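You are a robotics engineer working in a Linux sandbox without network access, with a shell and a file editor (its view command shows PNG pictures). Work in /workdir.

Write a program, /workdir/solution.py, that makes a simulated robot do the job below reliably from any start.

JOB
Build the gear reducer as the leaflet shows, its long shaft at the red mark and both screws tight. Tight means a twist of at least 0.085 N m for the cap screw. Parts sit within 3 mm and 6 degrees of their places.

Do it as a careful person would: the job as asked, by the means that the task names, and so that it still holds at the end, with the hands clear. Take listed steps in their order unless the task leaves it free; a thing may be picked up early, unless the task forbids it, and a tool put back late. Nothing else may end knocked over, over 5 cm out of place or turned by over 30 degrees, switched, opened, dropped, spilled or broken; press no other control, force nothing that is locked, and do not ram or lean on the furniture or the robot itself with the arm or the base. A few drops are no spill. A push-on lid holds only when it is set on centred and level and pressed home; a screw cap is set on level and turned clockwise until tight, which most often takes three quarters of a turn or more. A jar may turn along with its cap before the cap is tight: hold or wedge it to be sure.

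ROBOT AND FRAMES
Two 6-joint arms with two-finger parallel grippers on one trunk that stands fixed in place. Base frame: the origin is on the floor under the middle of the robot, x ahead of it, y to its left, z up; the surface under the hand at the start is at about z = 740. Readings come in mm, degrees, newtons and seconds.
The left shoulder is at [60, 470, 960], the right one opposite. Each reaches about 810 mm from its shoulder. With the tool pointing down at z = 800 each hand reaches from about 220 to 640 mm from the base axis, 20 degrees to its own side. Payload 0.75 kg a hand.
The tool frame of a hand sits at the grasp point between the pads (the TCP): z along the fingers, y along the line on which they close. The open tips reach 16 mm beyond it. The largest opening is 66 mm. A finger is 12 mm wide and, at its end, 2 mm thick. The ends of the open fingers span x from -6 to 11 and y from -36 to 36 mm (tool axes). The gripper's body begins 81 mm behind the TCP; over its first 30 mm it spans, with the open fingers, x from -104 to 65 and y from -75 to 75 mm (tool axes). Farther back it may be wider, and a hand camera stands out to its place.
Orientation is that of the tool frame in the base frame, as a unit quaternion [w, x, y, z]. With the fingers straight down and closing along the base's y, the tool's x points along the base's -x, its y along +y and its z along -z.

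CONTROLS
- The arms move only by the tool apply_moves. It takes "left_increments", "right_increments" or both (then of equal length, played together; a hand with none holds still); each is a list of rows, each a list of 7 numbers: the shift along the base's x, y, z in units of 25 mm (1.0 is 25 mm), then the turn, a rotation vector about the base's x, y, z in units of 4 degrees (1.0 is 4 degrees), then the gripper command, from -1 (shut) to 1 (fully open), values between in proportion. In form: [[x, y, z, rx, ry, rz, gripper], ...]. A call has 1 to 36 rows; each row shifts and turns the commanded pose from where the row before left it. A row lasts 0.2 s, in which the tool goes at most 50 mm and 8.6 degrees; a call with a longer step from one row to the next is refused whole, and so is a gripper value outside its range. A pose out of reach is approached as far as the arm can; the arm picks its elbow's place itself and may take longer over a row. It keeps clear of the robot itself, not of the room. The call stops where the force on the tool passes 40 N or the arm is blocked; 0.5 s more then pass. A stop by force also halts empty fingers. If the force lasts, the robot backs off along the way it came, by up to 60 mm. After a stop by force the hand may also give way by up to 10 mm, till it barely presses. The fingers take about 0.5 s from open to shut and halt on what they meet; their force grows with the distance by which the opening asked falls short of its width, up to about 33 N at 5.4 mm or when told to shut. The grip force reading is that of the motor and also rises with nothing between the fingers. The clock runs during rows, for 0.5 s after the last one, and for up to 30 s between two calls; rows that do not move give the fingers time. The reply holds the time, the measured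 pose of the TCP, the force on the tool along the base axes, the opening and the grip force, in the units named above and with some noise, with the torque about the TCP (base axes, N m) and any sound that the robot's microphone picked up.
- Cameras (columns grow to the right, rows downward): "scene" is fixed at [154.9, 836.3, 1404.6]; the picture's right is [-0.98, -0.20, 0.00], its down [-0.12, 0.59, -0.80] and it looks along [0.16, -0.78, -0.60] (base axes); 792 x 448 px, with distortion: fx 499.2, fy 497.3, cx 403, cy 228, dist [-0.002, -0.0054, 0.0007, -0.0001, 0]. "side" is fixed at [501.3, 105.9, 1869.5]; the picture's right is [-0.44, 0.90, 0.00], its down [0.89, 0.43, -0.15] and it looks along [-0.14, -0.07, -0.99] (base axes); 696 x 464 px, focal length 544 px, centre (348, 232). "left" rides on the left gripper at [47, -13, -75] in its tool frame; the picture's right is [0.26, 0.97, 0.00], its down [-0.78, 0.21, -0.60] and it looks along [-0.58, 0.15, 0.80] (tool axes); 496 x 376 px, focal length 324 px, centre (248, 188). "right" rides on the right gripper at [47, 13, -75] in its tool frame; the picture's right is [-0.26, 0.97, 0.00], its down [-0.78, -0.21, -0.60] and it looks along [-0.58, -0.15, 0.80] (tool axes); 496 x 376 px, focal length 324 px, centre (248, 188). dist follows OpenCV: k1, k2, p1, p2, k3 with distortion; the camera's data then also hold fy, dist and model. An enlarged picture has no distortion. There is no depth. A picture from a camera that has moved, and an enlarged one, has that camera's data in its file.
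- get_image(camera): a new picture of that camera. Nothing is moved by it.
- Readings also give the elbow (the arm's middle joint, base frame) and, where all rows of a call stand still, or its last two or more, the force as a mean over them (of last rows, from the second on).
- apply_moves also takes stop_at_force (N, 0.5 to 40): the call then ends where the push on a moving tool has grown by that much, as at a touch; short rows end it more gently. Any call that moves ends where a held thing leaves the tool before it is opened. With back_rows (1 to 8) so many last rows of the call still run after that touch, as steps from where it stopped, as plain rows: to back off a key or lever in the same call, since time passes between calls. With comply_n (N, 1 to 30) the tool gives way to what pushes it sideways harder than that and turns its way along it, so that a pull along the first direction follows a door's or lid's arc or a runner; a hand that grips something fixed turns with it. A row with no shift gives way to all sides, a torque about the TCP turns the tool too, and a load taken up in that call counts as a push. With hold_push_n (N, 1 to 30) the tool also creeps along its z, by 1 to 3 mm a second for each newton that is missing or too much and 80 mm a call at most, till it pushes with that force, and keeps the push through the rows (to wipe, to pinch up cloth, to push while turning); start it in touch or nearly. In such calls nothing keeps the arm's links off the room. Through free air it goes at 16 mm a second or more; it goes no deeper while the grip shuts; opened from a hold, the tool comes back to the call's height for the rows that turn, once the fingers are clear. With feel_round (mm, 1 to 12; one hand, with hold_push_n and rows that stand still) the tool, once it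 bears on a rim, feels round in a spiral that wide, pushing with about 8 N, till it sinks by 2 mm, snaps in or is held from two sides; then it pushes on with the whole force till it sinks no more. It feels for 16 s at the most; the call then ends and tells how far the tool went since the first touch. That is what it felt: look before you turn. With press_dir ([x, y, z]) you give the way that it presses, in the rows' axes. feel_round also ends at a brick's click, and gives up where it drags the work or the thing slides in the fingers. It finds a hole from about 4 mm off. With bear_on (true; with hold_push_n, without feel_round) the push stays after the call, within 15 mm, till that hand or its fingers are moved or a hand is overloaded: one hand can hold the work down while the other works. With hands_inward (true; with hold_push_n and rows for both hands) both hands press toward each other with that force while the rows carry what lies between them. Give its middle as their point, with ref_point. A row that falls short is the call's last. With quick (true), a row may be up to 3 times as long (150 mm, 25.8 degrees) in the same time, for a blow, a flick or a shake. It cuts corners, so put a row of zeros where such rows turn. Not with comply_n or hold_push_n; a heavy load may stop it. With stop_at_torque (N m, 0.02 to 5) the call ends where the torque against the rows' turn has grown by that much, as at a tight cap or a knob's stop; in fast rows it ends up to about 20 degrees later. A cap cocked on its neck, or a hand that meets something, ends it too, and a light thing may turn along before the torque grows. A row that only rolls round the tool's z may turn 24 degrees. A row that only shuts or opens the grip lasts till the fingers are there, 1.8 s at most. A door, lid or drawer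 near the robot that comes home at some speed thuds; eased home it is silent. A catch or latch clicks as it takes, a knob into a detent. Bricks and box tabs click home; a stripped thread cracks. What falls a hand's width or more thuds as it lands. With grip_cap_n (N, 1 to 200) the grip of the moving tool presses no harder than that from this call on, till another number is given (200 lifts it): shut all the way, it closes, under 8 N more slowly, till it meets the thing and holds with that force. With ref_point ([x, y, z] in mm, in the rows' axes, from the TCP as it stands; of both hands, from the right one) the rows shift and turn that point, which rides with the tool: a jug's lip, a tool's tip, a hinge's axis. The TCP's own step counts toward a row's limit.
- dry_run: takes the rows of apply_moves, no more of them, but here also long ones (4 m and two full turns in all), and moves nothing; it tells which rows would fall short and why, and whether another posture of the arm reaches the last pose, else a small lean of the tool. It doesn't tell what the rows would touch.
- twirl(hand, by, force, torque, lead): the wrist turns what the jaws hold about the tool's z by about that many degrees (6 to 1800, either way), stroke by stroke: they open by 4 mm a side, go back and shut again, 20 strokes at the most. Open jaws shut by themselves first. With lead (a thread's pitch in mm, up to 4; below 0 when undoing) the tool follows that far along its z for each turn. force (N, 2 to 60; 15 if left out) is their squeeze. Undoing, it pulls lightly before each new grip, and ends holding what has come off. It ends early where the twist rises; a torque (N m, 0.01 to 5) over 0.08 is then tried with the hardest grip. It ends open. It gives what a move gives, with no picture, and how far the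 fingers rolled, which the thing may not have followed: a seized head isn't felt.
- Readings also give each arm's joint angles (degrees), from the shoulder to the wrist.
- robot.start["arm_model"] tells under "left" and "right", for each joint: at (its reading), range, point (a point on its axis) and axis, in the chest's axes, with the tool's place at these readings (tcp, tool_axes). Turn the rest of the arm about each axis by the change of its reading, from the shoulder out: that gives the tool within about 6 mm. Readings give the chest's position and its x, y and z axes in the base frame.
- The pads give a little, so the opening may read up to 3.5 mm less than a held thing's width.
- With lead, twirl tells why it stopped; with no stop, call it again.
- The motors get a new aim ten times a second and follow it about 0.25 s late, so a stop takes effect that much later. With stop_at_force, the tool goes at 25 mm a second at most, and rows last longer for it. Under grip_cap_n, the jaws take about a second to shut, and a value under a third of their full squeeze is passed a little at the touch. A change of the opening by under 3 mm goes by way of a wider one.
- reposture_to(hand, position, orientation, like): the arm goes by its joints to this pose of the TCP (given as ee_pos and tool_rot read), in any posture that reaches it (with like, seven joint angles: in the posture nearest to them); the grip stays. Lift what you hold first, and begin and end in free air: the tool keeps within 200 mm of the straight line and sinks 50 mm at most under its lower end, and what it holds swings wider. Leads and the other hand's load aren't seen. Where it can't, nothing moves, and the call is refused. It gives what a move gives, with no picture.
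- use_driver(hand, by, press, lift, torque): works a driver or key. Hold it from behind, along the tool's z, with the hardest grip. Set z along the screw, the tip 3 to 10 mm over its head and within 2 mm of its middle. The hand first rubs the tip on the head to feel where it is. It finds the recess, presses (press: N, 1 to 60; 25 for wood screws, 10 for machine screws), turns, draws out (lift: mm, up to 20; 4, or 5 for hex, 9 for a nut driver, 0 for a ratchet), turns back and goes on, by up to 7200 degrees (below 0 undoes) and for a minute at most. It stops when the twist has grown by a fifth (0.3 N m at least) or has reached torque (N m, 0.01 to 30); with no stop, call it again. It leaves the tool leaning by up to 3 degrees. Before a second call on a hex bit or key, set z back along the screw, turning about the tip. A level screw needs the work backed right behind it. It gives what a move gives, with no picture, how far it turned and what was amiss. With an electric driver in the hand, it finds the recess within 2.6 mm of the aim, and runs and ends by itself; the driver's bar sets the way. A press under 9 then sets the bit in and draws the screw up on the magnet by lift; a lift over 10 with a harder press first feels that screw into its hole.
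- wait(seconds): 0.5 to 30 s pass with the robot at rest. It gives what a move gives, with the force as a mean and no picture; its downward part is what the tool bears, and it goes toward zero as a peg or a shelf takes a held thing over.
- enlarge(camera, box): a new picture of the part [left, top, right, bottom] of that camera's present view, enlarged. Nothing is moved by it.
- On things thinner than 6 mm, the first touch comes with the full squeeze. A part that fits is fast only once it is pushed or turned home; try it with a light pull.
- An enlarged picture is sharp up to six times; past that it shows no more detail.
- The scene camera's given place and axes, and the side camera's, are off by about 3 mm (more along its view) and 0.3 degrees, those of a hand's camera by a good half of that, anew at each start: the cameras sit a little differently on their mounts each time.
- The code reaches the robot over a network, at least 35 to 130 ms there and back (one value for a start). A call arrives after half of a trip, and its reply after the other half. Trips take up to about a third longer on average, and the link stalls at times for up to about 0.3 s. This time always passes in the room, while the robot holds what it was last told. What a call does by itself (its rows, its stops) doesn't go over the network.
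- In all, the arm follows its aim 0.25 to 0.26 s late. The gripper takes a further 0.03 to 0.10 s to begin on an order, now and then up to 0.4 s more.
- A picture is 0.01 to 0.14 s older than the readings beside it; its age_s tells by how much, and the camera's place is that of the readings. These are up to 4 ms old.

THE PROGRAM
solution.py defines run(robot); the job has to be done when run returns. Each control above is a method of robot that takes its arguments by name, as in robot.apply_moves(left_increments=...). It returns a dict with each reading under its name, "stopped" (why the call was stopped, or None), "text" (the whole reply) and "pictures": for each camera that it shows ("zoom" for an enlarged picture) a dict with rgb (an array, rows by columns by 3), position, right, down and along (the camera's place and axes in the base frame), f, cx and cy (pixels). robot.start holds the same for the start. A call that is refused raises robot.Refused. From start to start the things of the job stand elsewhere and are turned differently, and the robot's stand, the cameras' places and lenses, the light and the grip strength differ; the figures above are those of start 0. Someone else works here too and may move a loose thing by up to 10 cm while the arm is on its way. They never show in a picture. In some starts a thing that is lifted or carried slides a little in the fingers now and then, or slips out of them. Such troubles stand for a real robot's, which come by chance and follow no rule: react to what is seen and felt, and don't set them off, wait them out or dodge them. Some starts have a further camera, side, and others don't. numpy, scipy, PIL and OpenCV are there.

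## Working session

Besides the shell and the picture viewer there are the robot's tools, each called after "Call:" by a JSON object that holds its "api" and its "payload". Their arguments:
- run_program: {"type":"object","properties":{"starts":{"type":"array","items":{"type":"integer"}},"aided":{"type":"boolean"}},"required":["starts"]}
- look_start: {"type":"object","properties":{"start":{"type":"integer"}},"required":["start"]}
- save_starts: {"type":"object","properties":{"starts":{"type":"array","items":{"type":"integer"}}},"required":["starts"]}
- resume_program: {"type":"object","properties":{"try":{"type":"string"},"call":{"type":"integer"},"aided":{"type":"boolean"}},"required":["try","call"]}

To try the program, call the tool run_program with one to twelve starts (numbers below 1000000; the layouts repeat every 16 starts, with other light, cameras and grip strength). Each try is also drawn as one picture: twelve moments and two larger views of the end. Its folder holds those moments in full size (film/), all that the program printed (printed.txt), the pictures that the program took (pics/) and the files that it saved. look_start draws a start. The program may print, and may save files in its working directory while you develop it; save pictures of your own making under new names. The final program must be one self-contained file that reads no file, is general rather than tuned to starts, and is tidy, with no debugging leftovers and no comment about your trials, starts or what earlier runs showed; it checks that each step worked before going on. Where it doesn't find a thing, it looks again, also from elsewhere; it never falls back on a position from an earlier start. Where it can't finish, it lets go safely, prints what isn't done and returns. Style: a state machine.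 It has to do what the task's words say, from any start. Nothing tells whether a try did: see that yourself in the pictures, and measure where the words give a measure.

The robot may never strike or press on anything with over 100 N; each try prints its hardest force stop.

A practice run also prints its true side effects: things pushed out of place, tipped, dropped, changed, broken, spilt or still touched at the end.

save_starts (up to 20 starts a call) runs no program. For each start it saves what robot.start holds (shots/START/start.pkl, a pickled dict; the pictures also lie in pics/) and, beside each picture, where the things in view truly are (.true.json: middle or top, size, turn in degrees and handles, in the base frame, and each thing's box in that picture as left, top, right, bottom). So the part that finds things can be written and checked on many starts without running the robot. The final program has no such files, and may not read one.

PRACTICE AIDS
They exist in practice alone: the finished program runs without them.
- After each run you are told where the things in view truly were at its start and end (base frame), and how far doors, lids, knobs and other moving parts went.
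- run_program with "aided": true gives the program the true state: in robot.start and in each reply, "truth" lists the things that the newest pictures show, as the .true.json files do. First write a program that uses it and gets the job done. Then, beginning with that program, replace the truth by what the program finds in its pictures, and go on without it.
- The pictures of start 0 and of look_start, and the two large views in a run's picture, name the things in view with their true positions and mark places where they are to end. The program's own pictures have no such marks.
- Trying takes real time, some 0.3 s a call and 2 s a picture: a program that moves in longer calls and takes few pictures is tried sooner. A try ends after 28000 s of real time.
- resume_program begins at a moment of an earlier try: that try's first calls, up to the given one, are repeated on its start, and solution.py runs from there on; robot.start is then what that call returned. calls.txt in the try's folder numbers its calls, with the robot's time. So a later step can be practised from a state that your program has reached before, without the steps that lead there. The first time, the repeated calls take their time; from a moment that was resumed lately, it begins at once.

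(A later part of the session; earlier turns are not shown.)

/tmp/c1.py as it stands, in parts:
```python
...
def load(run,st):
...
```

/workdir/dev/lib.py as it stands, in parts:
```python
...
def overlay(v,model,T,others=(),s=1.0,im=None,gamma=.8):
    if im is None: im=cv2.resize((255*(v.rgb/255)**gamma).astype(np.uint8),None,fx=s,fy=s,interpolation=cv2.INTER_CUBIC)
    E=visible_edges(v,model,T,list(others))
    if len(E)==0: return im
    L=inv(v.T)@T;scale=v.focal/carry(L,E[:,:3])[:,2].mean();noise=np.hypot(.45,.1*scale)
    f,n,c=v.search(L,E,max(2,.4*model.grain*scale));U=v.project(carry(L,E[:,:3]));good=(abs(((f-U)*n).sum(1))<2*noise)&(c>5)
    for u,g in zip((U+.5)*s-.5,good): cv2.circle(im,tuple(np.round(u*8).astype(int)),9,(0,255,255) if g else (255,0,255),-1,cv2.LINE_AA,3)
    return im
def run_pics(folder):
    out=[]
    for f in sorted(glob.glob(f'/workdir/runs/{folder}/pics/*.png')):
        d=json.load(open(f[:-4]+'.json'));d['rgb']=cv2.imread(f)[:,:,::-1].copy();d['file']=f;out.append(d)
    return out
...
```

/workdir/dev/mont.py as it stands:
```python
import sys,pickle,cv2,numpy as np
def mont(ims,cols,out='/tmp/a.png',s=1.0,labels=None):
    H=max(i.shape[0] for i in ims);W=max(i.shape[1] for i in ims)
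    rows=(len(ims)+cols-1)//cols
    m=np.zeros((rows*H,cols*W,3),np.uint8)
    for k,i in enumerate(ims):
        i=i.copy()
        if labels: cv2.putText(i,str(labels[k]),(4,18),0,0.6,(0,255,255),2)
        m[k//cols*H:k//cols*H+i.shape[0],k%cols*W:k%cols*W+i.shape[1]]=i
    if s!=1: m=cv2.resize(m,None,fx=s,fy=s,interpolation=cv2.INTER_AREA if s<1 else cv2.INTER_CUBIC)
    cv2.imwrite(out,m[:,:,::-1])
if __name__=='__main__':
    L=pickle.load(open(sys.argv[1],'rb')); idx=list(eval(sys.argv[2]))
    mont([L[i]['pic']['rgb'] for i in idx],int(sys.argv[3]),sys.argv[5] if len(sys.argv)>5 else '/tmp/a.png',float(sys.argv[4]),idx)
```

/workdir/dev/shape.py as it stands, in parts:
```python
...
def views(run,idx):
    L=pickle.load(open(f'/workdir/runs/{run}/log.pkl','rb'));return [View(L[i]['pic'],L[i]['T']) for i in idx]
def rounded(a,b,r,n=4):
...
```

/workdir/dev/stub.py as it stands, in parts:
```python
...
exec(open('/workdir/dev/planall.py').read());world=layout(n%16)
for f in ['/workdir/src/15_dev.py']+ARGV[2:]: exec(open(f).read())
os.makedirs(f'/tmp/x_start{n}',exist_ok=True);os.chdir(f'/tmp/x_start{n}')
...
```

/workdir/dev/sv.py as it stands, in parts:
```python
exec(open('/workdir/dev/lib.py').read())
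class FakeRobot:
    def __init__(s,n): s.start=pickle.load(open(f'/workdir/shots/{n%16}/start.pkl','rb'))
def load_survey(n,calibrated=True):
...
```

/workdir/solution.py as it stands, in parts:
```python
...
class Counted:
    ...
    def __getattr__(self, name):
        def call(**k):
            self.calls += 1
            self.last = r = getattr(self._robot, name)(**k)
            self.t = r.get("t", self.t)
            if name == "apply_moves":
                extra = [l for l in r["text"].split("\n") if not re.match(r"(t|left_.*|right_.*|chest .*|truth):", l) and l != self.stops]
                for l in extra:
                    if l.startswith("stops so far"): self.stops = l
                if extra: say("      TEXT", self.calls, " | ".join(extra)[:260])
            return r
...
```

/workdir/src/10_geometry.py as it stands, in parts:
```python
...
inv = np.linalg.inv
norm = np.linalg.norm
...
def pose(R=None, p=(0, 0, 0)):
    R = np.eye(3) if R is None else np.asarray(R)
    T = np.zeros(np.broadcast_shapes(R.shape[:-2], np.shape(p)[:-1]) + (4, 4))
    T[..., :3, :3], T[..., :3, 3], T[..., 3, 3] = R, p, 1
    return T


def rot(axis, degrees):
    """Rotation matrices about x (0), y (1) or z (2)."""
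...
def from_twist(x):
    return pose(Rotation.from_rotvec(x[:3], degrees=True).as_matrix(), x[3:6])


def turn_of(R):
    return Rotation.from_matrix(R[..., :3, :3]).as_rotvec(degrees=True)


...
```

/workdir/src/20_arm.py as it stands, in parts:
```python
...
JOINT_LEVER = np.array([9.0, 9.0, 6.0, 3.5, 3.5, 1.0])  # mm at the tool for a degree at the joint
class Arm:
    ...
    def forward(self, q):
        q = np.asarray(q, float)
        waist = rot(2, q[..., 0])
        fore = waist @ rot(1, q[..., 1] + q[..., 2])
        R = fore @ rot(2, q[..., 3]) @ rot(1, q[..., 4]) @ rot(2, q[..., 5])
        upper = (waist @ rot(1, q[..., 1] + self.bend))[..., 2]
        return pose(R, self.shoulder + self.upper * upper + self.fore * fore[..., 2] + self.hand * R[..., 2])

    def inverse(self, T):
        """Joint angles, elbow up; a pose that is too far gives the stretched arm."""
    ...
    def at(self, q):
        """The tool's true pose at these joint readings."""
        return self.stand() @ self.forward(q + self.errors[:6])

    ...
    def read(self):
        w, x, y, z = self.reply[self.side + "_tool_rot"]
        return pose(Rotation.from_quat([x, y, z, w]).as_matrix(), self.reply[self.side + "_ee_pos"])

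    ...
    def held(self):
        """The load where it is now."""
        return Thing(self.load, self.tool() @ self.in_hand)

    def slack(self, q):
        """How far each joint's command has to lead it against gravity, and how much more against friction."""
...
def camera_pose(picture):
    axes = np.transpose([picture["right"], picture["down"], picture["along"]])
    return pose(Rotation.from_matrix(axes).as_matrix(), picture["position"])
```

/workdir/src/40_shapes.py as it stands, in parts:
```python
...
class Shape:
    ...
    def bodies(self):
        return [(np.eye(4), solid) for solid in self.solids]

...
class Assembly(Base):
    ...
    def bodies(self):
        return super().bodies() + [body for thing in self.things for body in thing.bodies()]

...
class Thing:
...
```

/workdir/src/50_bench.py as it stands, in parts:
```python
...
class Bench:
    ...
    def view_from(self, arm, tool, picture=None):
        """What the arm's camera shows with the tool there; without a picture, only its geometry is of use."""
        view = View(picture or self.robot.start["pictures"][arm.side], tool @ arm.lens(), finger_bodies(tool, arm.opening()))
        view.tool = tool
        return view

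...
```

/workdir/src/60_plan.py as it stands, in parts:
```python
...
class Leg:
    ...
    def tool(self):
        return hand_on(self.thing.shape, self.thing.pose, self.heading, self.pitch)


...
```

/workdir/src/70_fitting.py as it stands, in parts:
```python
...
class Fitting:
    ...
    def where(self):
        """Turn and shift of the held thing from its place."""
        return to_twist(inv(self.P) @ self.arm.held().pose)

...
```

```bash
cd /workdir; python3 - <<'P'
p='/workdir/src/15_dev.py';s=open(p).read()
s=s.replace('r"(t|left_.*|right_.*|chest .*|truth):"','r"(t|left_.*|right_.*|chest .*|truth):|.* joints allow a turn"')
open(p,'w').write(s)
P
cat > dev/rp.py <<'E'
"""replay helpers: state(run, picture number) -> bench, arm, view, snap"""
exec(open('/workdir/dev/lib.py').read())
import functools
SHAPES={s.name:s for s in list(globals().values()) if isinstance(s,Shape)}
def folder(run): return sorted(glob.glob('/workdir/runs/'+str(run).replace(':','*_start') if ':' in str(run) else f'/workdir/runs/*_start{run}'))[-1]
@functools.lru_cache(40)
def log(run): return pickle.load(open(folder(run)+'/log.pkl','rb'))
def text(run): return [l.rstrip() for l in open(folder(run)+'/log.txt') if 'joints allow' not in l or '|' in l]
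def picture(run,n):
    f=glob.glob(f'{folder(run)}/pics/{n:03d}_*.png')[0];d=json.load(open(f[:-4]+'.json'));d['rgb']=cv2.imread(f)[:,:,::-1].copy();return d
@functools.lru_cache(40)
def start_of(n): return pickle.load(open(f'/workdir/shots/{n%16}/start.pkl','rb'))
class FakeRobot:
    def __init__(s,n): s.start=start_of(n)
def state(run,n):
    S=log(run)['snaps'][n];b=Bench(FakeRobot(int(folder(run).split('start')[-1])));arm=b.arms[S['side']=='right'];arm.errors,arm.mount=S['errors'],S['mount']
    b.table=S['table'];b.reducer.pose=S['base'].copy();b.things=[b.reducer if k=='base' else Thing(SHAPES[k],T.copy()) for k,T in S['things']];b.reducer.shape.things=[Thing(SHAPES[k],T.copy()) for k,T in S['seated']]
    pic=picture(run,n);tool=arm.at(arm.inverse(camera_pose(pic)@inv(arm.mount)));arm.opening=lambda:S['opening'];arm.tool=lambda:tool;arm.load=SHAPES.get(S['load']);arm.in_hand=S['in_hand']
    v=b.view_from(arm,tool,pic);b.look=lambda *a,**k:b.view_from(arm,tool,pic);return b,arm,v,S
def truth(S,word=''):
    T=S['truth'] or [];T=T['things'] if isinstance(T,dict) else T;return [t for t in T if word in t['name']]
VERB=[1]
def say(*a):
    if VERB[0]: print(*[round(float(x),2) if isinstance(x,(float,np.floating)) else x for x in a])
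SHOWN=[]
def show(tag,v,*items): SHOWN.append((tag,v,items));return ''
snapshot=truth_near=lambda *a:''
def draw(run,n,plain=False,s=1.0):
    b,arm,v,S=state(run,n);im=cv2.resize((255*(v.rgb/255)**.8).astype(np.uint8),None,fx=s,fy=s,interpolation=cv2.INTER_CUBIC);tags=''
    for tag,items in S.get('shown',[]):
        tags+=' '+tag
        for name,asm,T in [] if plain else items:
            m=b.reducer.shape if asm else SHAPES[name];others=(arm.held().bodies() if arm.load else []) if asm else [] if tag not in('check','inspect') else b.reducer.bodies()
            im=overlay(v,m,T,others,s,im)
    cv2.putText(im,f'{run} p{n}{tags}',(4,im.shape[0]-8),0,.55,(255,255,0),2);return im
E
cat > dev/ov.py <<'E'
"""ov.py [-p] cols scale run:pic,pic run:pic ... -> /tmp/a.png"""
exec(open('/workdir/dev/rp.py').read());a=sys.argv[1:];plain=a[0]=='-p';a=a[plain:]
ims=[draw(x.rsplit(':',1)[0],int(n),plain) for x in a[2:] for n in x.rsplit(':',1)[1].split(',')];mont(ims,int(a[0]),'/tmp/a.png',float(a[1]))
E
cat > dev/lg.sh <<'E'
#!/bin/bash
# lg.sh start  -> compact log
f=$(ls -d /workdir/runs/*_start$1 | tail -1)/log.txt
sed 's/\(left\|right\) joints allow a turn about the tool.s z of: \[[^]]*\]\( | \)\?//' $f | grep -v 'TEXT [0-9]* *$\|calib\|^-- \(approach\|grasp\|present\|line_up\|insert\|release\|check\|plan\)' | sed 's/stopped in row [0-9]* ([a-z]* hand): //; s/; the commanded pose is now the measured one//; s/it sank and bears again, or is held from two sides/SANK/'
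E
chmod +x dev/lg.sh; dev/lg.sh 128 | sed -n '/===== leg/,$p' | cut -c1-230 | head -120
```

```text
===== leg blue housing left 0.82 pitch 0.0 280.0 [339.8 261.4 739.8] False
  inspect blue housing 0.8 98 [-0.2 -0.1 0.1 0.1 0.3 0.8] [p73]
  grasp [-0. 0. 0.1 0.8 0.2 0.4] 36.2
  held 0.83 86 [-0.1 0.1 -0.3 0.2 -0.3 0.8] 36.2 [p80]
  base 0.99 155 [0. 0.1 0.1 -0. 0.3 -0.1] [p81]
  held 0.79 81 [-0.4 -0.3 1.6 0.1 -0.1 -0.2] 36.2 [p83]
  base 1.0 88 [0. 0.1 -0. -0.2 0.3 0. ] [p84]
   straight 4.0 [0.1 -0.1 -0. 0.7 0.2 6.8] [-0.1 -0.3 0.1 1.3 -0.1 4.3] [-1. 2.5 10.2]
      TEXT 89 the left tool went since the first touch: [-1.3, -0.6, -5.2]
   felt [0.1 0.2 0.1 -0.3 -0.7 -0.9] None
  held 0.81 67 [0. -0. -0.1 -0.2 0.3 1.6] 36.2 [p91]
  inserted [0.1 0.1 0.1 -0.4 -0.5 0.7]
  seated 0.99 82 | 0.85 87 [-0.1 -0.1 -0.2 -0.3 -0.6 0.4] | 0.85 87 [-0.1 -0.1 -0.3 -0.3 -0.6 0.4] [p95] [([399.0, 107.0, 765.0], -2.0, 0)]
===== leg green housing left 1.93 pitch 0.0 320.0 [249.3 297.7 739.8] False
  inspect green housing 0.81 102 [0.1 -0.1 -0.2 0.6 1.5 0.9] [p97]
  grasp [0.1 0.3 0.1 1.2 0. 0.1] 39.1
  held 0.88 89 [0.5 -1.1 -0.5 0.6 -0.2 0.2] 39.1 [p104]
  base 0.89 156 [0. -0.1 0.1 -0.3 -0.1 0.3] [p105]
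  held 0.86 86 [-0. -0.1 0.1 0.1 0. -0.1] 39.1 [p107]
  base 0.95 89 [-0. 0. -0.2 -0.2 -0.6 0.2] [p108]
   straight 4.0 [-0. 0.2 0.1 -0.9 1.5 4.9] [-0.1 -0.4 -0.1 0.8 -0.5 0.4] [-4.1 2.7 2.6]
  held 0.84 82 [-0.1 -0.2 0.1 0. 0. 0.1] 39.1 [p114]
  inserted [-0.2 -0.6 0. 0.8 -0.5 0.5]
  seated 0.9 99 | 0.9 100 [0.1 -0.2 0.1 0.3 -0.4 0.2] | 0.9 100 [0.1 -0.2 0.1 0.3 -0.4 0.2] [p118] [([397.0, 47.0, 764.0], 178.0, 0)]
===== leg blue housing left 4.8 pitch 15.0 110.0 [279. 375.4 739.8] False
  inspect blue housing 0.96 104 [0.2 -0.1 0.2 -0.2 -0.2 0.6] [p120]
  grasp [-0.1 -0.2 0.2 0.7 -0. 0.3] 35.6
  held 0.79 78 [-0.2 0.5 -0.7 -0.3 0.3 -0.3] 35.7 [p128]
  base 0.86 133 [-0. -0. -0.1 0.5 0.9 -0. ] [p129]
  held 0.87 86 [-0. 0.1 0.1 -0. 0. -0.1] 35.7 [p131]
  base 0.88 74 [-0.2 0.1 -0.1 -0.3 -0.3 0.1] [p132]
   straight 4.0 [-0. -0.1 -0. 0.2 0.1 5.8] [0.5 0.5 0.1 -1.3 1.1 4.5] [0.4 -0.4 3.8]
      TEXT 137 the left tool went since the first touch: [-1.5, 0.9, -4.4] | SANK
   felt [2.2 0.6 1.1 0. 1.4 -0.2] SANK
  held 0.91 61 [-2.4 -0.7 -1.5 0.1 -0.1 0.5] 35.6 [p139]
  inserted [-0.2 -0.2 -0.4 0.3 0.8 0.3]
  seated 0.91 67 | 0.85 77 [-0.1 0.2 0.1 -0.1 0.6 0.5] | 0.85 77 [-0.1 0.2 0.1 -0.1 0.6 0.5] [p143] [([394.0, -13.0, 765.0], -3.0, 0)]
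===== leg bearing left 0.43 pitch 0.0 330.0 [494.5 186.8 739.8] False
  inspect bearing 0.65 70 [0. -0. 0. -0.5 0.5 0.7] [p145]
  grasp [-0.1 -0.1 0.1 -0.9 -0.4 -0.7] 25.2
  held 0.69 70 [-0.3 -0.2 -0. -0.6 0.3 0.9] 25.2 [p152]
  base 0.76 150 [0.1 -0.1 0.2 0.3 -0.5 0.3] [p153]
  held 0.71 73 [0.2 0.1 -0. -0.1 0. 0.2] 25.2 [p155]
  base 0.9 111 [-0.1 0. 0. -0.4 0.4 0.3] [p156]
   straight 8.75 [0.1 -0.1 0.1 -0.2 -0.5 10.9] [-0.4 -0.5 -0.3 2.5 -0.7 9.2] [-1.6 1.8 9.4]
      TEXT 161 the left tool went since the first touch: [-3.3, 1.1, -6.2] | SANK
   felt [-0.3 -0. 0.3 -1.1 -0.5 3. ] SANK
  held 0.73 75 [-1.3 -5.9 0. 0. 0. 0.2] 25.2 [p163]
  inserted [-1.6 -5.9 0.3 -0.1 -0.7 3.3]
  seated 0.89 153 | 0.65 70 [-0.1 -0.2 -0. -0.5 -0.2 0.4] | 0.65 70 [-0.2 -0.1 0. -0.5 -0.2 0.4] [p167] [([399.0, 107.0, 774.0], 48.0, 0)]
===== leg bearing left 0.36 pitch 0.0 350.0 [347.2 406.1 739.8] False
  inspect bearing 0.87 94 [-0. -0. -0. -0.8 0.2 1.4] [p169]
  grasp [-0.3 0.2 0.2 0.6 0.1 1. ] 24.8
  held 0.64 65 [-0.3 0.3 0. 0.7 -0.1 -1.2] 24.8 [p177]
  base 0.76 176 [0. 0. -0. -0.2 -0.3 0.3] [p178]
  held 0.68 69 [-0.3 0.2 -0. -0.1 -0. 0.2] 24.8 [p180]
  base 0.78 167 [-0.1 0.1 -0.2 0.2 0.2 0.1] [p181]
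   straight 5.65 [0.1 0. 0.1 0.2 -0.1 7.7] [0.1 0. 0.2 0.2 -0.2 5.2] [-1.2 2.2 9. ]
      TEXT 184 the left tool went since the first touch: [-1.3, -0.2, -6.2]
   felt [-0. -0.7 1.5 -0.8 -1.2 -1.2] None
  held 0.65 66 [-0.3 0.5 -0. -0.7 0.1 1.7] 24.9 [p186]
  inserted [-0.3 -0.3 1.5 -1.6 -1.2 0.5]
  seated 0.55 142 | 0.45 30 [2.4 1.4 -0. 2.3 0. -2.2] | 0.9 60 [15.6 6.9 0. -2.3 1.5 5.8] [p190] [([397.0, 48.0, 778.0], -162.0, 19)]
  seated 0.66 209 | 0.29 31 [2.1 1.1 -0. 1.5 -2.6 0.8] | 0.83 90 [16.9 5.2 0.3 -2. 2.8 4.9] [p192] [([397.0, 48.0, 778.0], -162.0, 19)]
!!!! Setback("the bearing doesn't sit in its place")
-- recover l bearing t 336.2 call 191
===== leg bearing left 1.91 pitch 5.0 310.0 [500. 130.4 739.8] False
  inspect bearing 0.61 66 [-0. -0. 0. -0.7 0.6 0.7] [p195]
  grasp [-0. -0.2 -0.3 -0.7 -0.1 0.4] 25.1
  held 0.64 65 [-0.4 0.2 -0. 0.2 -0.3 1.2] 25.1 [p204]
  base 0.75 143 [0. 0. 0.2 -0.1 -0.3 -0.2] [p205]
  held 0.68 70 [0.1 0.4 0. -0.1 0.1 0.2] 25.1 [p207]
  base 0.7 161 [-0.1 0.3 -0.3 -0.2 0.2 -0.2] [p208]
   straight 5.65 [-0.5 -0.2 0.1 1.6 -1.9 12.4] [-0.6 -0.5 0.1 2.1 -2.4 9.8] [0.6 -0.5 16.3]
      TEXT 214 the left tool went since the first touch: [-9.8, -1.2, -0.6]
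   felt [0.7 0. -0.3 -8.3 -2. 9.3] None
!!!! Jam('the bearing hangs 9 mm above its place')
-- recover l bearing t 380.5 call 214
  held 0.67 70 [-0.7 -0.7 -0. -0.1 0.1 3.2] 25.1 [p219]
  base 0.77 287 [-0.1 -0. 0.2 0.3 -0.4 0.1] [p220]
  held 0.72 75 [-0.3 0.5 -0. -0.1 0.1 0.2] 25.1 [p222]
  base 0.73 117 [0.3 0. 0.4 -0.1 0.2 0.2] [p223]
   straight 5.65 [-0.1 -0.5 0.2 2.1 -0.1 12.3] [-0.1 -0.8 0.2 3.3 -0.8 11.9] [-2. 4. 20.4]
      TEXT 229 the left tool went since the first touch: [-2.4, -3.1, -0.3]
   felt [0.2 0.4 -0.5 2.6 -4.6 11.6] None
!!!! Jam('the bearing hangs 12 mm above its place')
-- recover l bearing t 415.5 call 229
  held 0.73 76 [0.1 0.1 0. -0.2 0.3 1. ] 25.0 [p234]
  base 0.83 110 [0.3 0.2 0. 0.1 -0.2 -0. ] [p235]
  held 0.72 75 [-0.2 -0. -0. -0. -0. 0. ] 25.0 [p237]
  base 0.79 122 [0.3 0. 0. -0.5 0.2 0.5] [p238]
   straight 5.65 [-0.1 -0.5 0. 1.8 -0.5 12.7] [-0.5 -0.8 0.1 3.6 -1. 12. ] [-1.6 2.8 21.2]
      TEXT 244 the left tool went since the first touch: [-0.5, -0.1, -0.2]
   felt [0.2 0.7 0.8 2.5 -1.6 11.9] None
!!!! Jam('the bearing hangs 12 mm above its place')
-- recover l bearing t 449.3 call 244
  held 0.74 77 [0.3 -0. 0. -0.1 0.1 0.7] 25.0 [p249]
  base 0.75 94 [0.2 0.1 0. 0.7 0.1 0. ] [p250]
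  held 0.72 75 [-0.3 0.1 0. -0. -0. -0. ] 25.0 [p252]
  base 0.72 108 [-0.1 -0. -0.3 -0.5 0.5 0.2] [p253]
   straight 5.65 [-0.4 -0.4 0.2 1.5 -2. 12.4] [-0.4 -0.7 0. 2. -2.3 12.4] [-3.6 2.4 21.2]
      TEXT 259 the left tool went since the first touch: [-9.5, -0.9, -0.2]
   felt [0.6 0.3 0.2 -7.1 -6.4 12.4] None
!!!! Jam('the bearing hangs 12 mm above its place')
-- recover l bearing t 478.9 call 259
-- set_aside l bearing t 483.1 call 261
-- set_down l bearing t 483.1 call 261
  held 0.8 83 [-0.6 -0.8 0. -0. 0.1 0.7] 25.0 [p264]
  held 0.88 91 [-0.2 0.1 0. 0. -0. -0.1] 25.0 [p267]
  stood [-0.3 -0. -0. 0.1 -1.5 1.7]
  inspect bearing 0.94 102 [-0. 0. -0. -0.3 0.3 1. ] [p274]
===== leg bearing left 1.98 pitch 5.0 310.0 [300.4 273.9 739.8] False
  inspect bearing 1.0 108 [0. 0. 0. 0.2 -0.1 1.1] [p276]
  grasp [-0.1 0.2 -0. 0.5 0.3 -0.8] 24.8
  held 0.66 66 [-0.4 -0.2 0. 0.7 -0.9 0.8] 24.8 [p283]
  base 0.77 205 [0. -0. -0.1 -0.2 -0.1 0.1] [p284]
  held 0.63 63 [-0.1 0.2 -0. -0.1 0. 0.1] 24.8 [p286]
  base 0.75 226 [-0.1 0.3 -0.1 0.3 -0. 0.3] [p287]
   straight 5.65 [-0.6 -0.3 0. 2.4 -1.9 12.3] [-0.4 -0.3 0. 2.2 -2.1 11.1] [0.4 3.1 16.7]
      TEXT 293 the left tool went since the first touch: [-9.7, -1.8, -0.3]
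```

```bash
cd /workdir; for n in 129 135; do dev/lg.sh $n | grep -B12 -A3 "bearing doesn't sit" | cut -c1-200; echo; done; python3 dev/ov.py 3 0.9 128:180,186,190,163,167,192
```

```text
  grasp [0.2 0.1 -0.2 0.3 0.4 -0.2] 25.6
  held 0.73 75 [-0.7 0.3 0. -0. 0.1 0.2] 25.6 [p285]
  base 0.71 124 [0. -0.2 -0.7 0.2 -2.6 -0.8] [p286]
  held 0.76 78 [-0.2 0.1 0. -0. -0. 0. ] 25.6 [p288]
  base 0.63 65 [-0.4 -0.3 -0.3 0. -0.4 0.1] [p289]
   straight 8.75 [-0. 0. -0.1 0.2 -0. 10.7] [0.5 -0.3 -0. 1.6 1.1 9.3] [-6.3 5.9 5.9]
      TEXT 294 the left tool went since the first touch: [-3.5, 3.8, -5.0] | SANK
   felt [1.1 -0.4 0.1 -1.5 -3.1 4.5] SANK
  held 0.66 65 [10.9 -6.4 0. 0. -0.1 0.4] 25.0 [p296]
  inserted [12. -6.9 0.1 -0.5 -1.3 5.2]
  seated 0.54 50 | 0.31 34 [2.7 -1.4 0. -0.5 -1.4 1.9] | 0.71 77 [11. -6.5 -0.1 -0.9 -3.5 7.2] [p300] [([563.0, -31.0, 779.0], 166.0, 13)]
  seated 0.58 78 | 0.3 32 [1.9 -1.5 0. 0.6 -0.1 1.6] | 0.7 76 [11.1 -7.6 -0. -0.9 -0.4 5.9] [p302] [([563.0, -31.0, 779.0], 166.0, 13)]
!!!! Setback("the bearing doesn't sit in its place")
-- recover l bearing t 554.6 call 301
===== leg bearing left 11.55 pitch 40.0 250.0 [372.1 219.8 739.8] False
  inspect bearing 0.68 73 [-0.1 0. 0. -0.4 0. 0.7] [p305]

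  grasp [0. 0.1 0. 0.2 -1.3 -0.2] 25.0
  held 0.84 85 [0.8 -0.6 -0. 0.8 0.8 1. ] 25.0 [p182]
  base 0.92 247 [-0.1 -0.1 -0.5 0.1 -0.7 -0. ] [p183]
  held 0.88 89 [0.1 0.6 0. -0. 0. -0.1] 25.0 [p185]
  base 0.83 141 [-0.1 -0.2 0. 0.1 0.1 0.5] [p186]
   straight 8.75 [0.2 -0. 0.3 0.5 1.2 12.4] [-0. 0.2 0. 0. 0.3 7.9] [-4. -2.4 6.7]
      TEXT 191 the right tool went since the first touch: [-1.6, -0.1, -5.3] | SANK
   felt [-0.2 0.2 0.2 -1.2 -1.2 2.7] SANK
  held 0.71 72 [7.1 -6. 0.1 -0.2 -0.2 0.3] 25.1 [p193]
  inserted [6.9 -5.8 0.3 -0.4 -0.3 3.2]
  seated 0.88 151 | 0.69 74 [2.6 -2.9 0. -1.4 -0.9 4.8] | 0.67 72 [7. -5.9 0. -0.1 0.5 3.4] [p197] [([507.0, -192.0, 777.0], 37.0, 9)]
  seated 0.8 187 | 0.83 90 [4. -5.7 0. -1.2 -0.5 4.3] | 0.93 100 [6.1 -5.7 0. -2.2 -0.6 5.9] [p199] [([507.0, -192.0, 777.0], 37.0, 9)]
!!!! Setback("the bearing doesn't sit in its place")
-- recover r bearing t 348.0 call 198
===== leg bearing right 2.95 pitch 0.0 110.0 [506.2 -193.4 771.6] False
  inspect bearing 0.9 97 [2.1 -0. -0. 0.7 -0.5 -0.6] [p202]
Traceback (most recent call last):
  File "/workdir/dev/ov.py", line 3, in <module>
    ims=[draw(x.rsplit(':',1)[0],int(n),plain) for x in a[2:] for n in x.rsplit(':',1)[1].split(',')];mont(ims,int(a[0]),'/tmp/a.png',float(a[1]))
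         ~~~~^^^^^^^^^^^^^^^^^^^^^^^^^^^^^^^^^
  File "<string>", line 29, in draw
  File "<string>", line 18, in state
  File "<string>", line 10, in picture
IndexError: list index out of range
```

View /tmp/a.png

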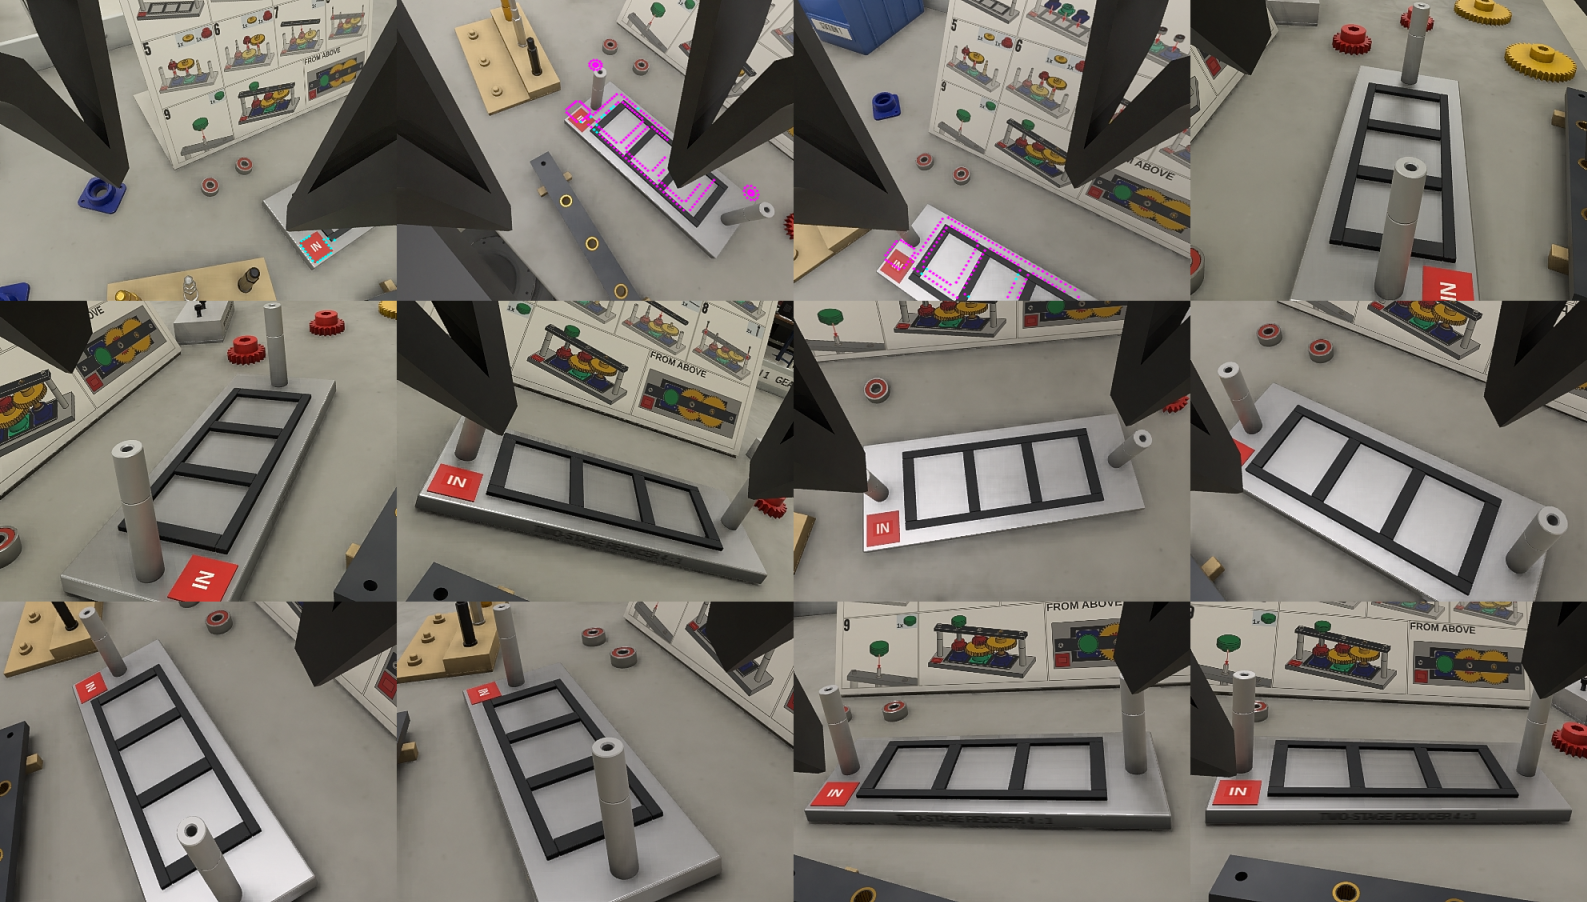

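```bash
cd /workdir; ls runs/019_start128/pics/*.png | wc -l; ls runs/019_start128/pics/*.png | sed 's/.*\///; s/_.*//' | tr '\n' ' '; python3 -c "
import pickle;print(list(pickle.load(open('runs/019_start128/log.pkl','rb'))['snaps']))"; sed -n '175,192p' runs/019_start128/calls.txt
```

```text
115
000 000 000 000 001 002 003 004 005 009 012 014 017 019 022 026 028 031 033 036 038 041 042 043 044 045 046 049 050 051 055 056 057 058 059 061 062 063 065 066 069 070 071 073 074 075 079 082 083 087 096 097 099 100 109 113 116 124 125 127 128 135 139 142 151 152 154 155 163 168 170 178 179 181 182 190 195 197 206 207 209 210 216 220 222 225 235 236 238 239 252 253 255 256 268 269 271 272 284 285 287 288 300 301 303 310 312 320 321 323 324 335 336 338 345 [2, 3, 4, 5, 6, 9, 11, 13, 15, 17, 19, 22, 24, 26, 28, 30, 32, 34, 35, 36, 37, 38, 39, 41, 42, 43, 46, 47, 48, 49, 50, 51, 52, 53, 55, 56, 58, 59, 60, 62, 63, 64, 67, 69, 70, 73, 80, 81, 83, 84, 91, 95, 97, 104, 105, 107, 108, 114, 118, 120, 128, 129, 131, 132, 139, 143, 145, 152, 153, 155, 156, 163, 167, 169, 177, 178, 180, 181, 186, 190, 192, 195, 204, 205, 207, 208, 219, 220, 222, 223, 234, 235, 237, 238, 249, 250, 252, 253, 264, 265, 267, 274, 276, 283, 284, 286, 287, 297, 298, 300, 307]
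175 302.7 s apply_moves
176 302.8 s enlarge
177 303.4 s get_image
178 305.6 s apply_moves
179 305.7 s enlarge
180 306.2 s enlarge
181 307.9 s apply_moves
182 308.9 s apply_moves
183 310.7 s apply_moves
184 327.4 s apply_moves
185 327.5 s enlarge
186 329.3 s apply_moves
187 331.6 s apply_moves
188 333.2 s apply_moves
189 333.3 s enlarge
190 336.2 s apply_moves
191 336.3 s enlarge
192 339.6 s apply_moves
```

```bash
cd /workdir; python3 - <<'P'
p='/workdir/dev/rp.py';s=open(p).read()
s=s.replace("f=glob.glob(f'{folder(run)}/pics/{n:03d}_*.png')[0];","F=sorted([f for f in glob.glob(f'{folder(run)}/pics/*.png') if '/000_' not in f],key=lambda f:int(f.split('/')[-1].split('_')[0]));N=list(log(run)['snaps']);assert len(F)==len(N),(len(F),len(N));f=F[N.index(n)];")
open(p,'w').write(s)
P
python3 dev/ov.py 3 0.9 128:180,186,190,163,167,192
```

```text
(no output)
```

View /tmp/a.png

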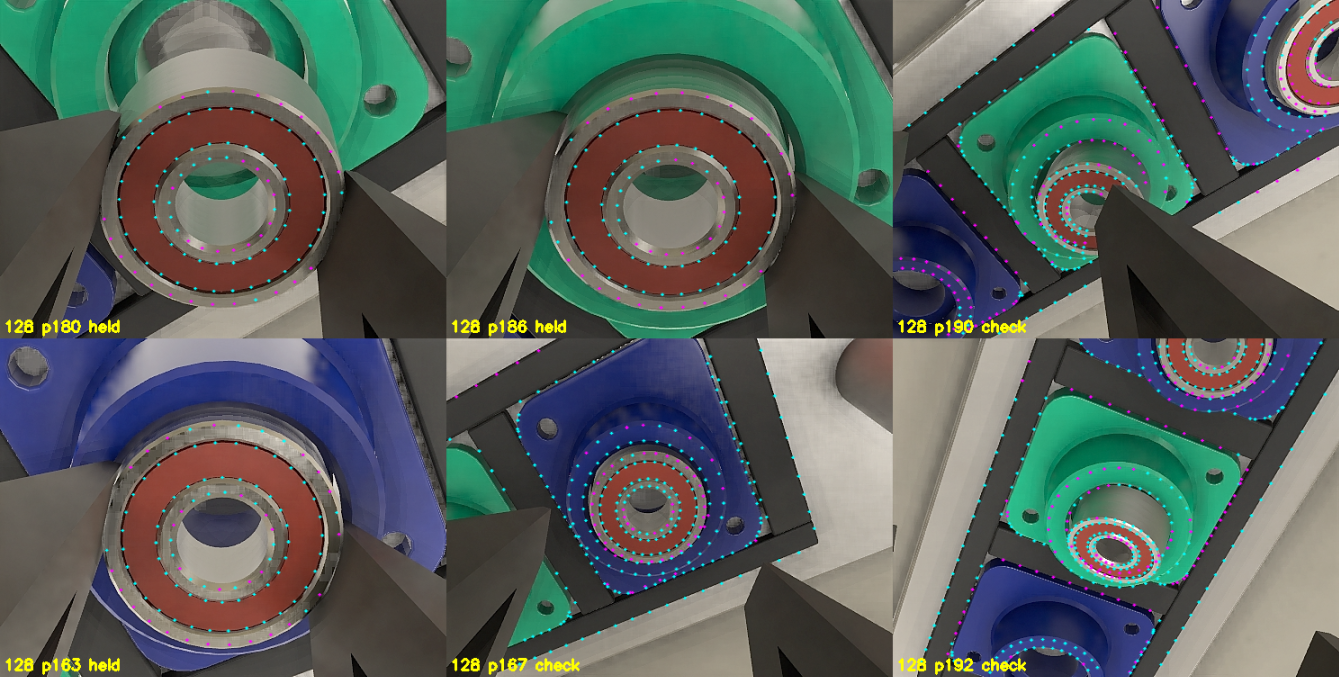

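```bash
cd /workdir; cat > /tmp/cmd.py <<'E'
exec(open('/workdir/dev/rp.py').read())
def jac(arm,q):
    T=arm.forward(q);J=[]
    for j in range(6):
        d=np.zeros(6);d[j]=.01;U=arm.forward(q+d);J.append(np.r_[(U[:3,3]-T[:3,3])/1000,np.radians(turn_of(U@inv(T)))]/np.radians(.01))
    return np.array(J)
D=[]
for n in (128,129,130,131,132,133,135,137,138,139,140,141):
    M=log(n)['moves'];b=Bench(FakeRobot(n))
    for arm in b.arms:
        own=[m for m in M if m[0]==arm.side];dp=np.zeros(3);dR=np.eye(3);rows=[]
        q0=own[0][1]
        for side,here,path,aim,there,speed,load,F,Mo,free in own:
            if not free or load: break
            A=arm.forward(aim);C=pose(A[:3,:3]@dR,A[:3,3]+dp)   # true command up to the initial offset
            rows.append((C,there,jac(arm,there)@np.r_[F,Mo]))
            sag,fr=arm.slack(path);heading=np.zeros(6)
            for k in range(1,len(path)):
                st=path[k]-path[k-1];heading=np.where(np.abs(st)*JOINT_LEVER>.2,np.sign(st),heading)
            lag=aim-there-sag[-1];ex=np.where((there-path[-2])*heading>.05,fr[-1]*heading,np.clip(lag,-fr[-1],fr[-1]));B=arm.forward(aim+.6*(ex-lag))
            dp=C[:3,3]-B[:3,3];dR=B[:3,:3].T@C[:3,:3]
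        D.append((n,arm,q0,rows))
print([len(d[3]) for d in D])
def feats(arm,q):
    up,fo=np.sin(np.radians(q[...,1]+arm.bend)),np.sin(np.radians(q[...,1]+q[...,2]));R=(rot(2,-q[...,0])@arm.forward(q)[...,:3,:3]);return up,fo,R[...,0,2],R[...,0,0],R[...,1,2],R[...,1,0],np.ones_like(up)
def res(x,out=False):
    E=[];X=[]
    for k,(n,arm,q0,rows) in enumerate(D):
        o=from_twist(x[6*k:6*k+6]);C=np.array([r[0] for r in rows]);q=np.array([r[1] for r in rows]);tau=np.array([r[2] for r in rows])
        C=pose(C[:,:3,:3]@o[:3,:3],C[:,:3,3]+o[:3,3]);E.append(arm.inverse(C)-q);X.append(np.c_[tau,np.array(feats(arm,q)).T])
    E=np.vstack(E);X=np.vstack(X);R=[];Cs=[]
    for j in range(6):
        A=X[:,[j,6,7,8,9,10,11,12]];c=np.linalg.lstsq(A,E[:,j],rcond=None)[0];R.append(E[:,j]-A@c);Cs.append(c)
    if out: return np.array(R),np.array(Cs),E
    return np.r_[(np.array(R).T*JOINT_LEVER).ravel(),x*.1]
x=least_squares(res,np.zeros(6*len(D)),loss='soft_l1',max_nfev=8).x
R,Cs,E=res(x,True);np.set_printoptions(precision=3);print('std e',E.std(0));print('res',R.std(1),1.48*np.median(abs(R),1));print(Cs);print(x.reshape(-1,6).round(1)[:8])
E
OMP_NUM_THREADS=1 python3 /tmp/cmd.py
```

```text
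[15, 13, 15, 17, 17, 102, 20, 18, 16, 108, 16, 34, 18, 17, 24, 26, 13, 69, 18, 37, 19, 22, 16, 104]
std e [0.431 1.403 1.145 0.334 1.644 0.543]
res [0.408 1.3   1.026 0.284 1.578 0.526] [0.216 0.574 0.285 0.198 0.413 0.237]
[[-0.018  0.442  0.156  0.197 -0.442  0.004  0.054 -0.61 ]
 [-0.63   1.735 -0.778 -0.034 -0.956  0.112  0.025 -1.227]
 [-0.36  -0.375 -0.697  0.21  -0.292 -0.117 -0.089  0.019]
 [-0.083  0.032  0.035  0.017 -0.052  0.848  0.048 -0.094]
 [ 0.412 -1.027  0.311 -1.183  1.578 -0.084 -0.012  1.164]
 [ 0.072 -0.142 -0.167 -0.155  0.126  0.253  0.308  0.282]]
[[-0.1  0.1 -0.1  0.2 -0.8 -1.5]
 [ 0.2  0.2 -0.1  0.1  0.7 -2.2]
 [-0.2 -0.1 -0.1  0.5 -1.  -1.4]
 [ 0.2  0.1  0.   0.8  0.7 -2.9]
 [-0.3  0.1 -0.1  0.5 -1.1 -1. ]
 [ 0.2  0.3  0.   1.3  0.4 -2.4]
 [-0.1  0.2 -0.   0.1 -0.1 -3.1]
 [ 0.2  0.5  0.1  0.4  0.8 -3.8]]
```

```bash
cd /workdir; sed -i 's/D.append((n,arm,q0,rows))/D.append((n,arm,q0,rows[:13]))/' /tmp/cmd.py; OMP_NUM_THREADS=1 python3 /tmp/cmd.py; grep -h TEXT runs/019*/log.txt | sed 's/\(left\|right\) joints allow a turn about the tool.s z of: \[[^]]*\]\( | \)\?//; s/TEXT [0-9]* //; s/-\?[0-9.]\+/N/g; s/left\|right/X/g' | sort | uniq -c | sort -rn | cut -c1-260 | head -20
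```

```text
[13, 13, 13, 13, 13, 13, 13, 13, 13, 13, 13, 13, 13, 13, 13, 13, 13, 13, 13, 13, 13, 13, 13, 13]
std e [0.198 0.611 0.532 0.368 0.325 0.311]
res [0.187 0.54  0.26  0.248 0.235 0.271] [0.182 0.547 0.214 0.223 0.236 0.225]
[[-0.089 -0.008  0.414 -0.001  0.047 -0.168  0.01  -0.358]
 [ 0.124  0.454 -2.401 -0.825  0.366  0.14   0.03   1.485]
 [-0.357 -0.165 -1.224 -0.085 -0.066 -0.098 -0.076  0.66 ]
 [-0.014  0.058 -0.264 -0.027  0.08   0.906 -0.044  0.209]
 [ 0.184 -0.017  0.854 -0.339  0.256  0.047  0.156 -0.586]
 [-0.213 -0.022  0.362  0.016 -0.008  0.05   0.331 -0.327]]
[[-0.1  0.1 -0.  -0.3 -0.7 -0.5]
 [ 0.3  0.1 -0.  -0.2  0.  -1.1]
 [-0.2 -0.1 -0.   0.  -1.1 -1.5]
 [ 0.3  0.1  0.1  0.4  0.4 -2. ]
 [-0.3 -0.  -0.   0.  -0.9  0.2]
 [ 0.3  0.1  0.   1.3  0.1 -0.8]
 [-0.1  0.3 -0.  -0.7 -0.1 -2.7]
 [ 0.2  0.3  0.1 -0.   0.3 -1.9]]
   3224       
     32       the X tool went since the first touch: [N, N, N]
     29       the X tool went since the first touch: [N, N, N] | stopped in row N (X hand): it sank and bears again, or is held from two sides; the commanded pose is now the measured one
     10       X hand out of reach, approached as far as the arm can: row N (row N: the arm would meet the robot's body; short by N mm and N degrees) | 
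      2       stopped in row N (X hand): the held thing X the tool; the commanded pose is now the measured one
```

```bash
cd /workdir; cat > /tmp/rel.py <<'E'
exec(open('/workdir/dev/rp.py').read())
np.set_printoptions(precision=1,linewidth=200)
for n in (128,129,130,131,132,133,135,137):
    M=log(n)['moves'];b=Bench(FakeRobot(n));felt=[l for l in text(n) if 'felt' in l];k=0
    for i,m in enumerate(M[:-3]):
        arm=b.arms[m[0]=='right'];P=lambda q:arm.forward(q)[:3,3]
        if not m[9] and m[5]==2 and M[i+1][0]==m[0] and norm(P(M[i+1][1])-P(m[4]))>1.0 and k<len(felt):
            a,c=M[i+1],M[i+2]
            print(n,m[6][:7],'SANK' if 'sank' in felt[k] else 'none','press moved',P(a[1])-P(m[4]),'| next: speed',a[5],a[6] is not None,'wanted',P(a[2][-1])-P(a[1]),'miss',P(a[4])-P(a[2][-1]),'then',P(c[4])-P(c[2][-1]));k+=1
E
python3 /tmp/rel.py | cut -c1-200
```

```text
128 blue ho none press moved [-0.6 -0.3 -7.3] | next: speed 4 False wanted [-0.  -0.1  8. ] miss [-0.5 -0.2 -4.3] then [-1.8  0.1 -2.9]
128 blue ho SANK press moved [-1.3  0.5 -4.9] | next: speed 4 False wanted [-0. -0.  8.] miss [-0.9  1.8 -1.4] then [ 0.3  0.1 -0.1]
128 bearing SANK press moved [-3.2  0.9 -5.9] | next: speed 4 False wanted [-0.  -0.1  8. ] miss [-0.6  1.5 -0.1] then [-0.1  0.8  0.7]
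128 bearing none press moved [-5.4 -1.8 -6.7] | next: speed 4 False wanted [-0.  -0.1  8. ] miss [-6.   2.4  0.9] then [-14.7  -7.1  -2.6]
128 bearing none press moved [-10.   -1.3  -0.3] | next: speed 3 True wanted [-0. -0.  6.] miss [-4.8  5.3 -3.8] then [-3.7  4.1 -2. ]
128 bearing none press moved [-2.4 -3.2 -0.1] | next: speed 3 True wanted [-0. -0.  6.] miss [-3.2  2.8 -4.7] then [-4.   3.6 -7.7]
128 bearing none press moved [-9.7 -0.5  0.1] | next: speed 3 True wanted [-0. -0.  6.] miss [-3.2  4.5 -3.2] then [-2.4  3.7 -1.4]
128 bearing none press moved [-9.7 -1.6 -0.2] | next: speed 7 True wanted [-0.4 -0.8 99.9] miss [-3.6  8.1 -5.1] then [-0.1  3.8 -0.6]
129 blue ho SANK press moved [-2.1  2.6 -1.9] | next: speed 3 True wanted [-0. -0.  6.] miss [-0.5  0.2 -4.9] then [-2.   1.7 -9. ]
129 blue ho SANK press moved [ 1.1  0.2 -4.5] | next: speed 4 False wanted [ 0. -0.  8.] miss [-1.9  0.9 -2.7] then [-1.7  2.1 -5.8]
129 green h none press moved [-0.7  3.4 -0.7] | next: speed 3 True wanted [ 0. -0.  6.] miss [-9.  -0.1 -5.5] then [-17.   -5.2 -13.6]
129 green h SANK press moved [ 0.7 -1.3 -0.2] | next: speed 4 False wanted [ 0. -0.  8.] miss [-1.6  0.8 -2.9] then [0.7 0.1 0.4]
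129 blue ho none press moved [-0.7  1.4 -2.5] | next: speed 3 True wanted [0. 0. 6.] miss [-0.1  1.8 -1.4] then [1.4 0.1 1.5]
129 blue ho SANK press moved [-1.6  2.  -5.2] | next: speed 4 False wanted [-0. -0.  8.] miss [-11.3  -4.7  -9.8] then [-6.5 -4.2 -2.1]
129 bearing none press moved [-3.3  4.1 -4.5] | next: speed 4 False wanted [ 0. -0.  8.] miss [-1.   1.1 -3.2] then [-0.5  0.5 -1.2]
129 bearing none press moved [ 1.8  0.5 -1.1] | next: speed 3 True wanted [ 0. -0.  6.] miss [-4.   4.3 -5.4] then [ -5.6   5.6 -14.1]
129 bearing none press moved [ 1.5 -0.5 -0.1] | next: speed 3 True wanted [ 0. -0.  6.] miss [-4.6  4.5 -5.4] then [ -6.    5.1 -13.6]
129 bearing none press moved [ 2.   0.6 -0.5] | next: speed 3 True wanted [ 0. -0.  6.] miss [-3.5  4.2 -5.8] then [ -4.4   5.9 -14. ]
129 bearing none press moved [ 2.7  1.1 -1.6] | next: speed 3 True wanted [ 0. -0.  6.] miss [-3.3  3.6 -5.4] then [ -4.    6.  -14.4]
130 blue ho none press moved [-6.7  1.  -7.7] | next: speed 4 False wanted [0. 0. 8.] miss [-5.1  4.4 -2.2] then [-14.9  -5.8  -1.9]
130 green h SANK press moved [ 0.1 -1.5 -5. ] | next: speed 4 False wanted [-0. -0.  8.] miss [-0.6  1.5 -1.3] then [ 0.3 -0.4  0.1]
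130 blue ho SANK press moved [ 0.1  0.5 -3.3] | next: speed 4 False wanted [0. 0. 8.] miss [ 0.2  1.  -0.7] then [-1.4  0.5 -2.3]
131 blue ho SANK press moved [-1.6 -0.4 -2.7] | next: speed 4 False wanted [0.1 0.1 8. ] miss [-0.5  1.4  1.1] then [-1.6  0.3 -2.8]
131 green h none press moved [-2.1  0.1 -5.1] | next: speed 4 False wanted [0.2 0.1 8. ] miss [-1.7  1.9 -2.5] then [0.5 0.2 0.3]
131 blue ho SANK press moved [-2.  -5.1 -7.8] | next: speed 4 False wanted [-0.  -0.1  8. ] miss [-0.6 -7.8 -7.5] then [ 5.1 -5.9 -3.4]
131 bearing SANK press moved [-2.7  1.6 -5.1] | next: speed 4 False wanted [0.1 0.1 8. ] miss [-0.5  0.8 -0.8] then [-0.   0.  -0.5]
132 blue ho SANK press moved [-1.9  1.3 -4.3] | next: speed 4 False wanted [-0. -0.  8.] miss [-1.1  0.2 -0.2] then [-0.1  0.3 -0.3]
132 bearing none press moved [-5.1  3.2 -3.2] | next: speed 4 False wanted [-0. -0.  8.] miss [ 0.4  9.7 -5.3] then [ 1.4  7.2 -6.8]
132 bearing SANK press moved [-4.3  3.4 -3.5] | next: speed 4 False wanted [0. 0. 8.] miss [-0.6  0.9 -1.3] then [ 0.8 -1.6  2.7]
133 blue ho SANK press moved [-2.2  1.5 -3.7] | next: speed 4 False wanted [-0. -0.  8.] miss [ 0.8 -0.5  1.8] then [-1.   1.4 -4. ]
133 green h none press moved [-1.5 -2.6 -0.8] | next: speed 3 True wanted [-0. -0.  6.] miss [-0.6  1.9 -5.8] then [ -6.4   1.6 -12.3]
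133 green h SANK press moved [-0.6  0.5 -1.6] | next: speed 4 False wanted [-0. -0.  8.] miss [-0.8  0.7 -2. ] then [-0.   0.4 -1.4]
133 blue ho none press moved [-2.2  3.2 -1.9] | next: speed 3 True wanted [-0. -0.  6.] miss [-0.6  0.2 -3.9] then [-2.2  2.1 -7.5]
133 blue ho SANK press moved [-3.1  5.  -7.5] | next: speed 4 False wanted [-0. -0.  8.] miss [-4.5  8.  -7.8] then [ -1.2  11.1 -12.5]
133 bearing none press moved [-2.4  1.9 -4.9] | next: speed 4 False wanted [-0. -0.  8.] miss [-0.1 -0.1  0.1] then [-1.8  1.3 -2.5]
133 bearing SANK press moved [ 1.7 -1.1 -0.5] | next: speed 3 True wanted [-0. -0.  6.] miss [-0.8  3.2 -5.7] then [ -1.9   4.9 -10.3]
133 bearing SANK press moved [-2.5  1.2 -3.3] | next: speed 4 False wanted [-0. -0.  8.] miss [ 0.  -0.3  0.6] then [-1.9  1.6 -3.2]
135 blue ho none press moved [-1.8 -1.4 -5.4] | next: speed 4 False wanted [ 0. -0.  8.] miss [ 1.5 -3.8 -4.5] then [ 0.4 -1.3 -1.3]
135 green h none press moved [-0.4 -0.5 -3.5] | next: speed 4 False wanted [ 0. -0.  8.] miss [-0.  -7.2 -5.6] then [ 0.1 -5.  -2.9]
135 blue ho SANK press moved [ 0.4 -0.2 -1.2] | next: speed 4 False wanted [ 0. -0.  8.] miss [ 0.4 -0.1 -0.9] then [0.5 0.8 0.8]
137 blue ho SANK press moved [ 0.3  1.  -2.6] | next: speed 4 False wanted [0. 0. 8.] miss [-1.1 -0.6 -0.3] then [-0.1  0.5 -0.6]
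137 green h none press moved [ -4.2 -10.1  -7.1] | next: speed 4 False wanted [0. 0. 8.] miss [-3.3 -5.4  0.4] then [-2.4 -8.2 -2.1]
137 blue ho SANK press moved [-2.8 -2.6 -3.9] | next: speed 4 False wanted [0. 0. 8.] miss [-0.6 -1.6 -1.7] then [-0.7 -0.7  0.1]
137 bearing SANK press moved [-3.4 -2.6 -1.2] | next: speed 3 True wanted [0. 0. 6.] miss [-0.4 -0.6 -1.7] then [-0.8 -0.7 -2.7]
137 bearing none press moved [ -3.2 -11.9   0.4] | next: speed 3 True wanted [0. 0. 6.] miss [-0.1 -9.  -3.7] then [ 0.6 -7.1 -2.1]
137 bearing none press moved [-1.4 -0.6 -4.6] | next: speed 4 False wanted [0. 0. 8.] miss [-2.8 -1.9 -2.7] then [-2.5 -1.2 -2.7]
```

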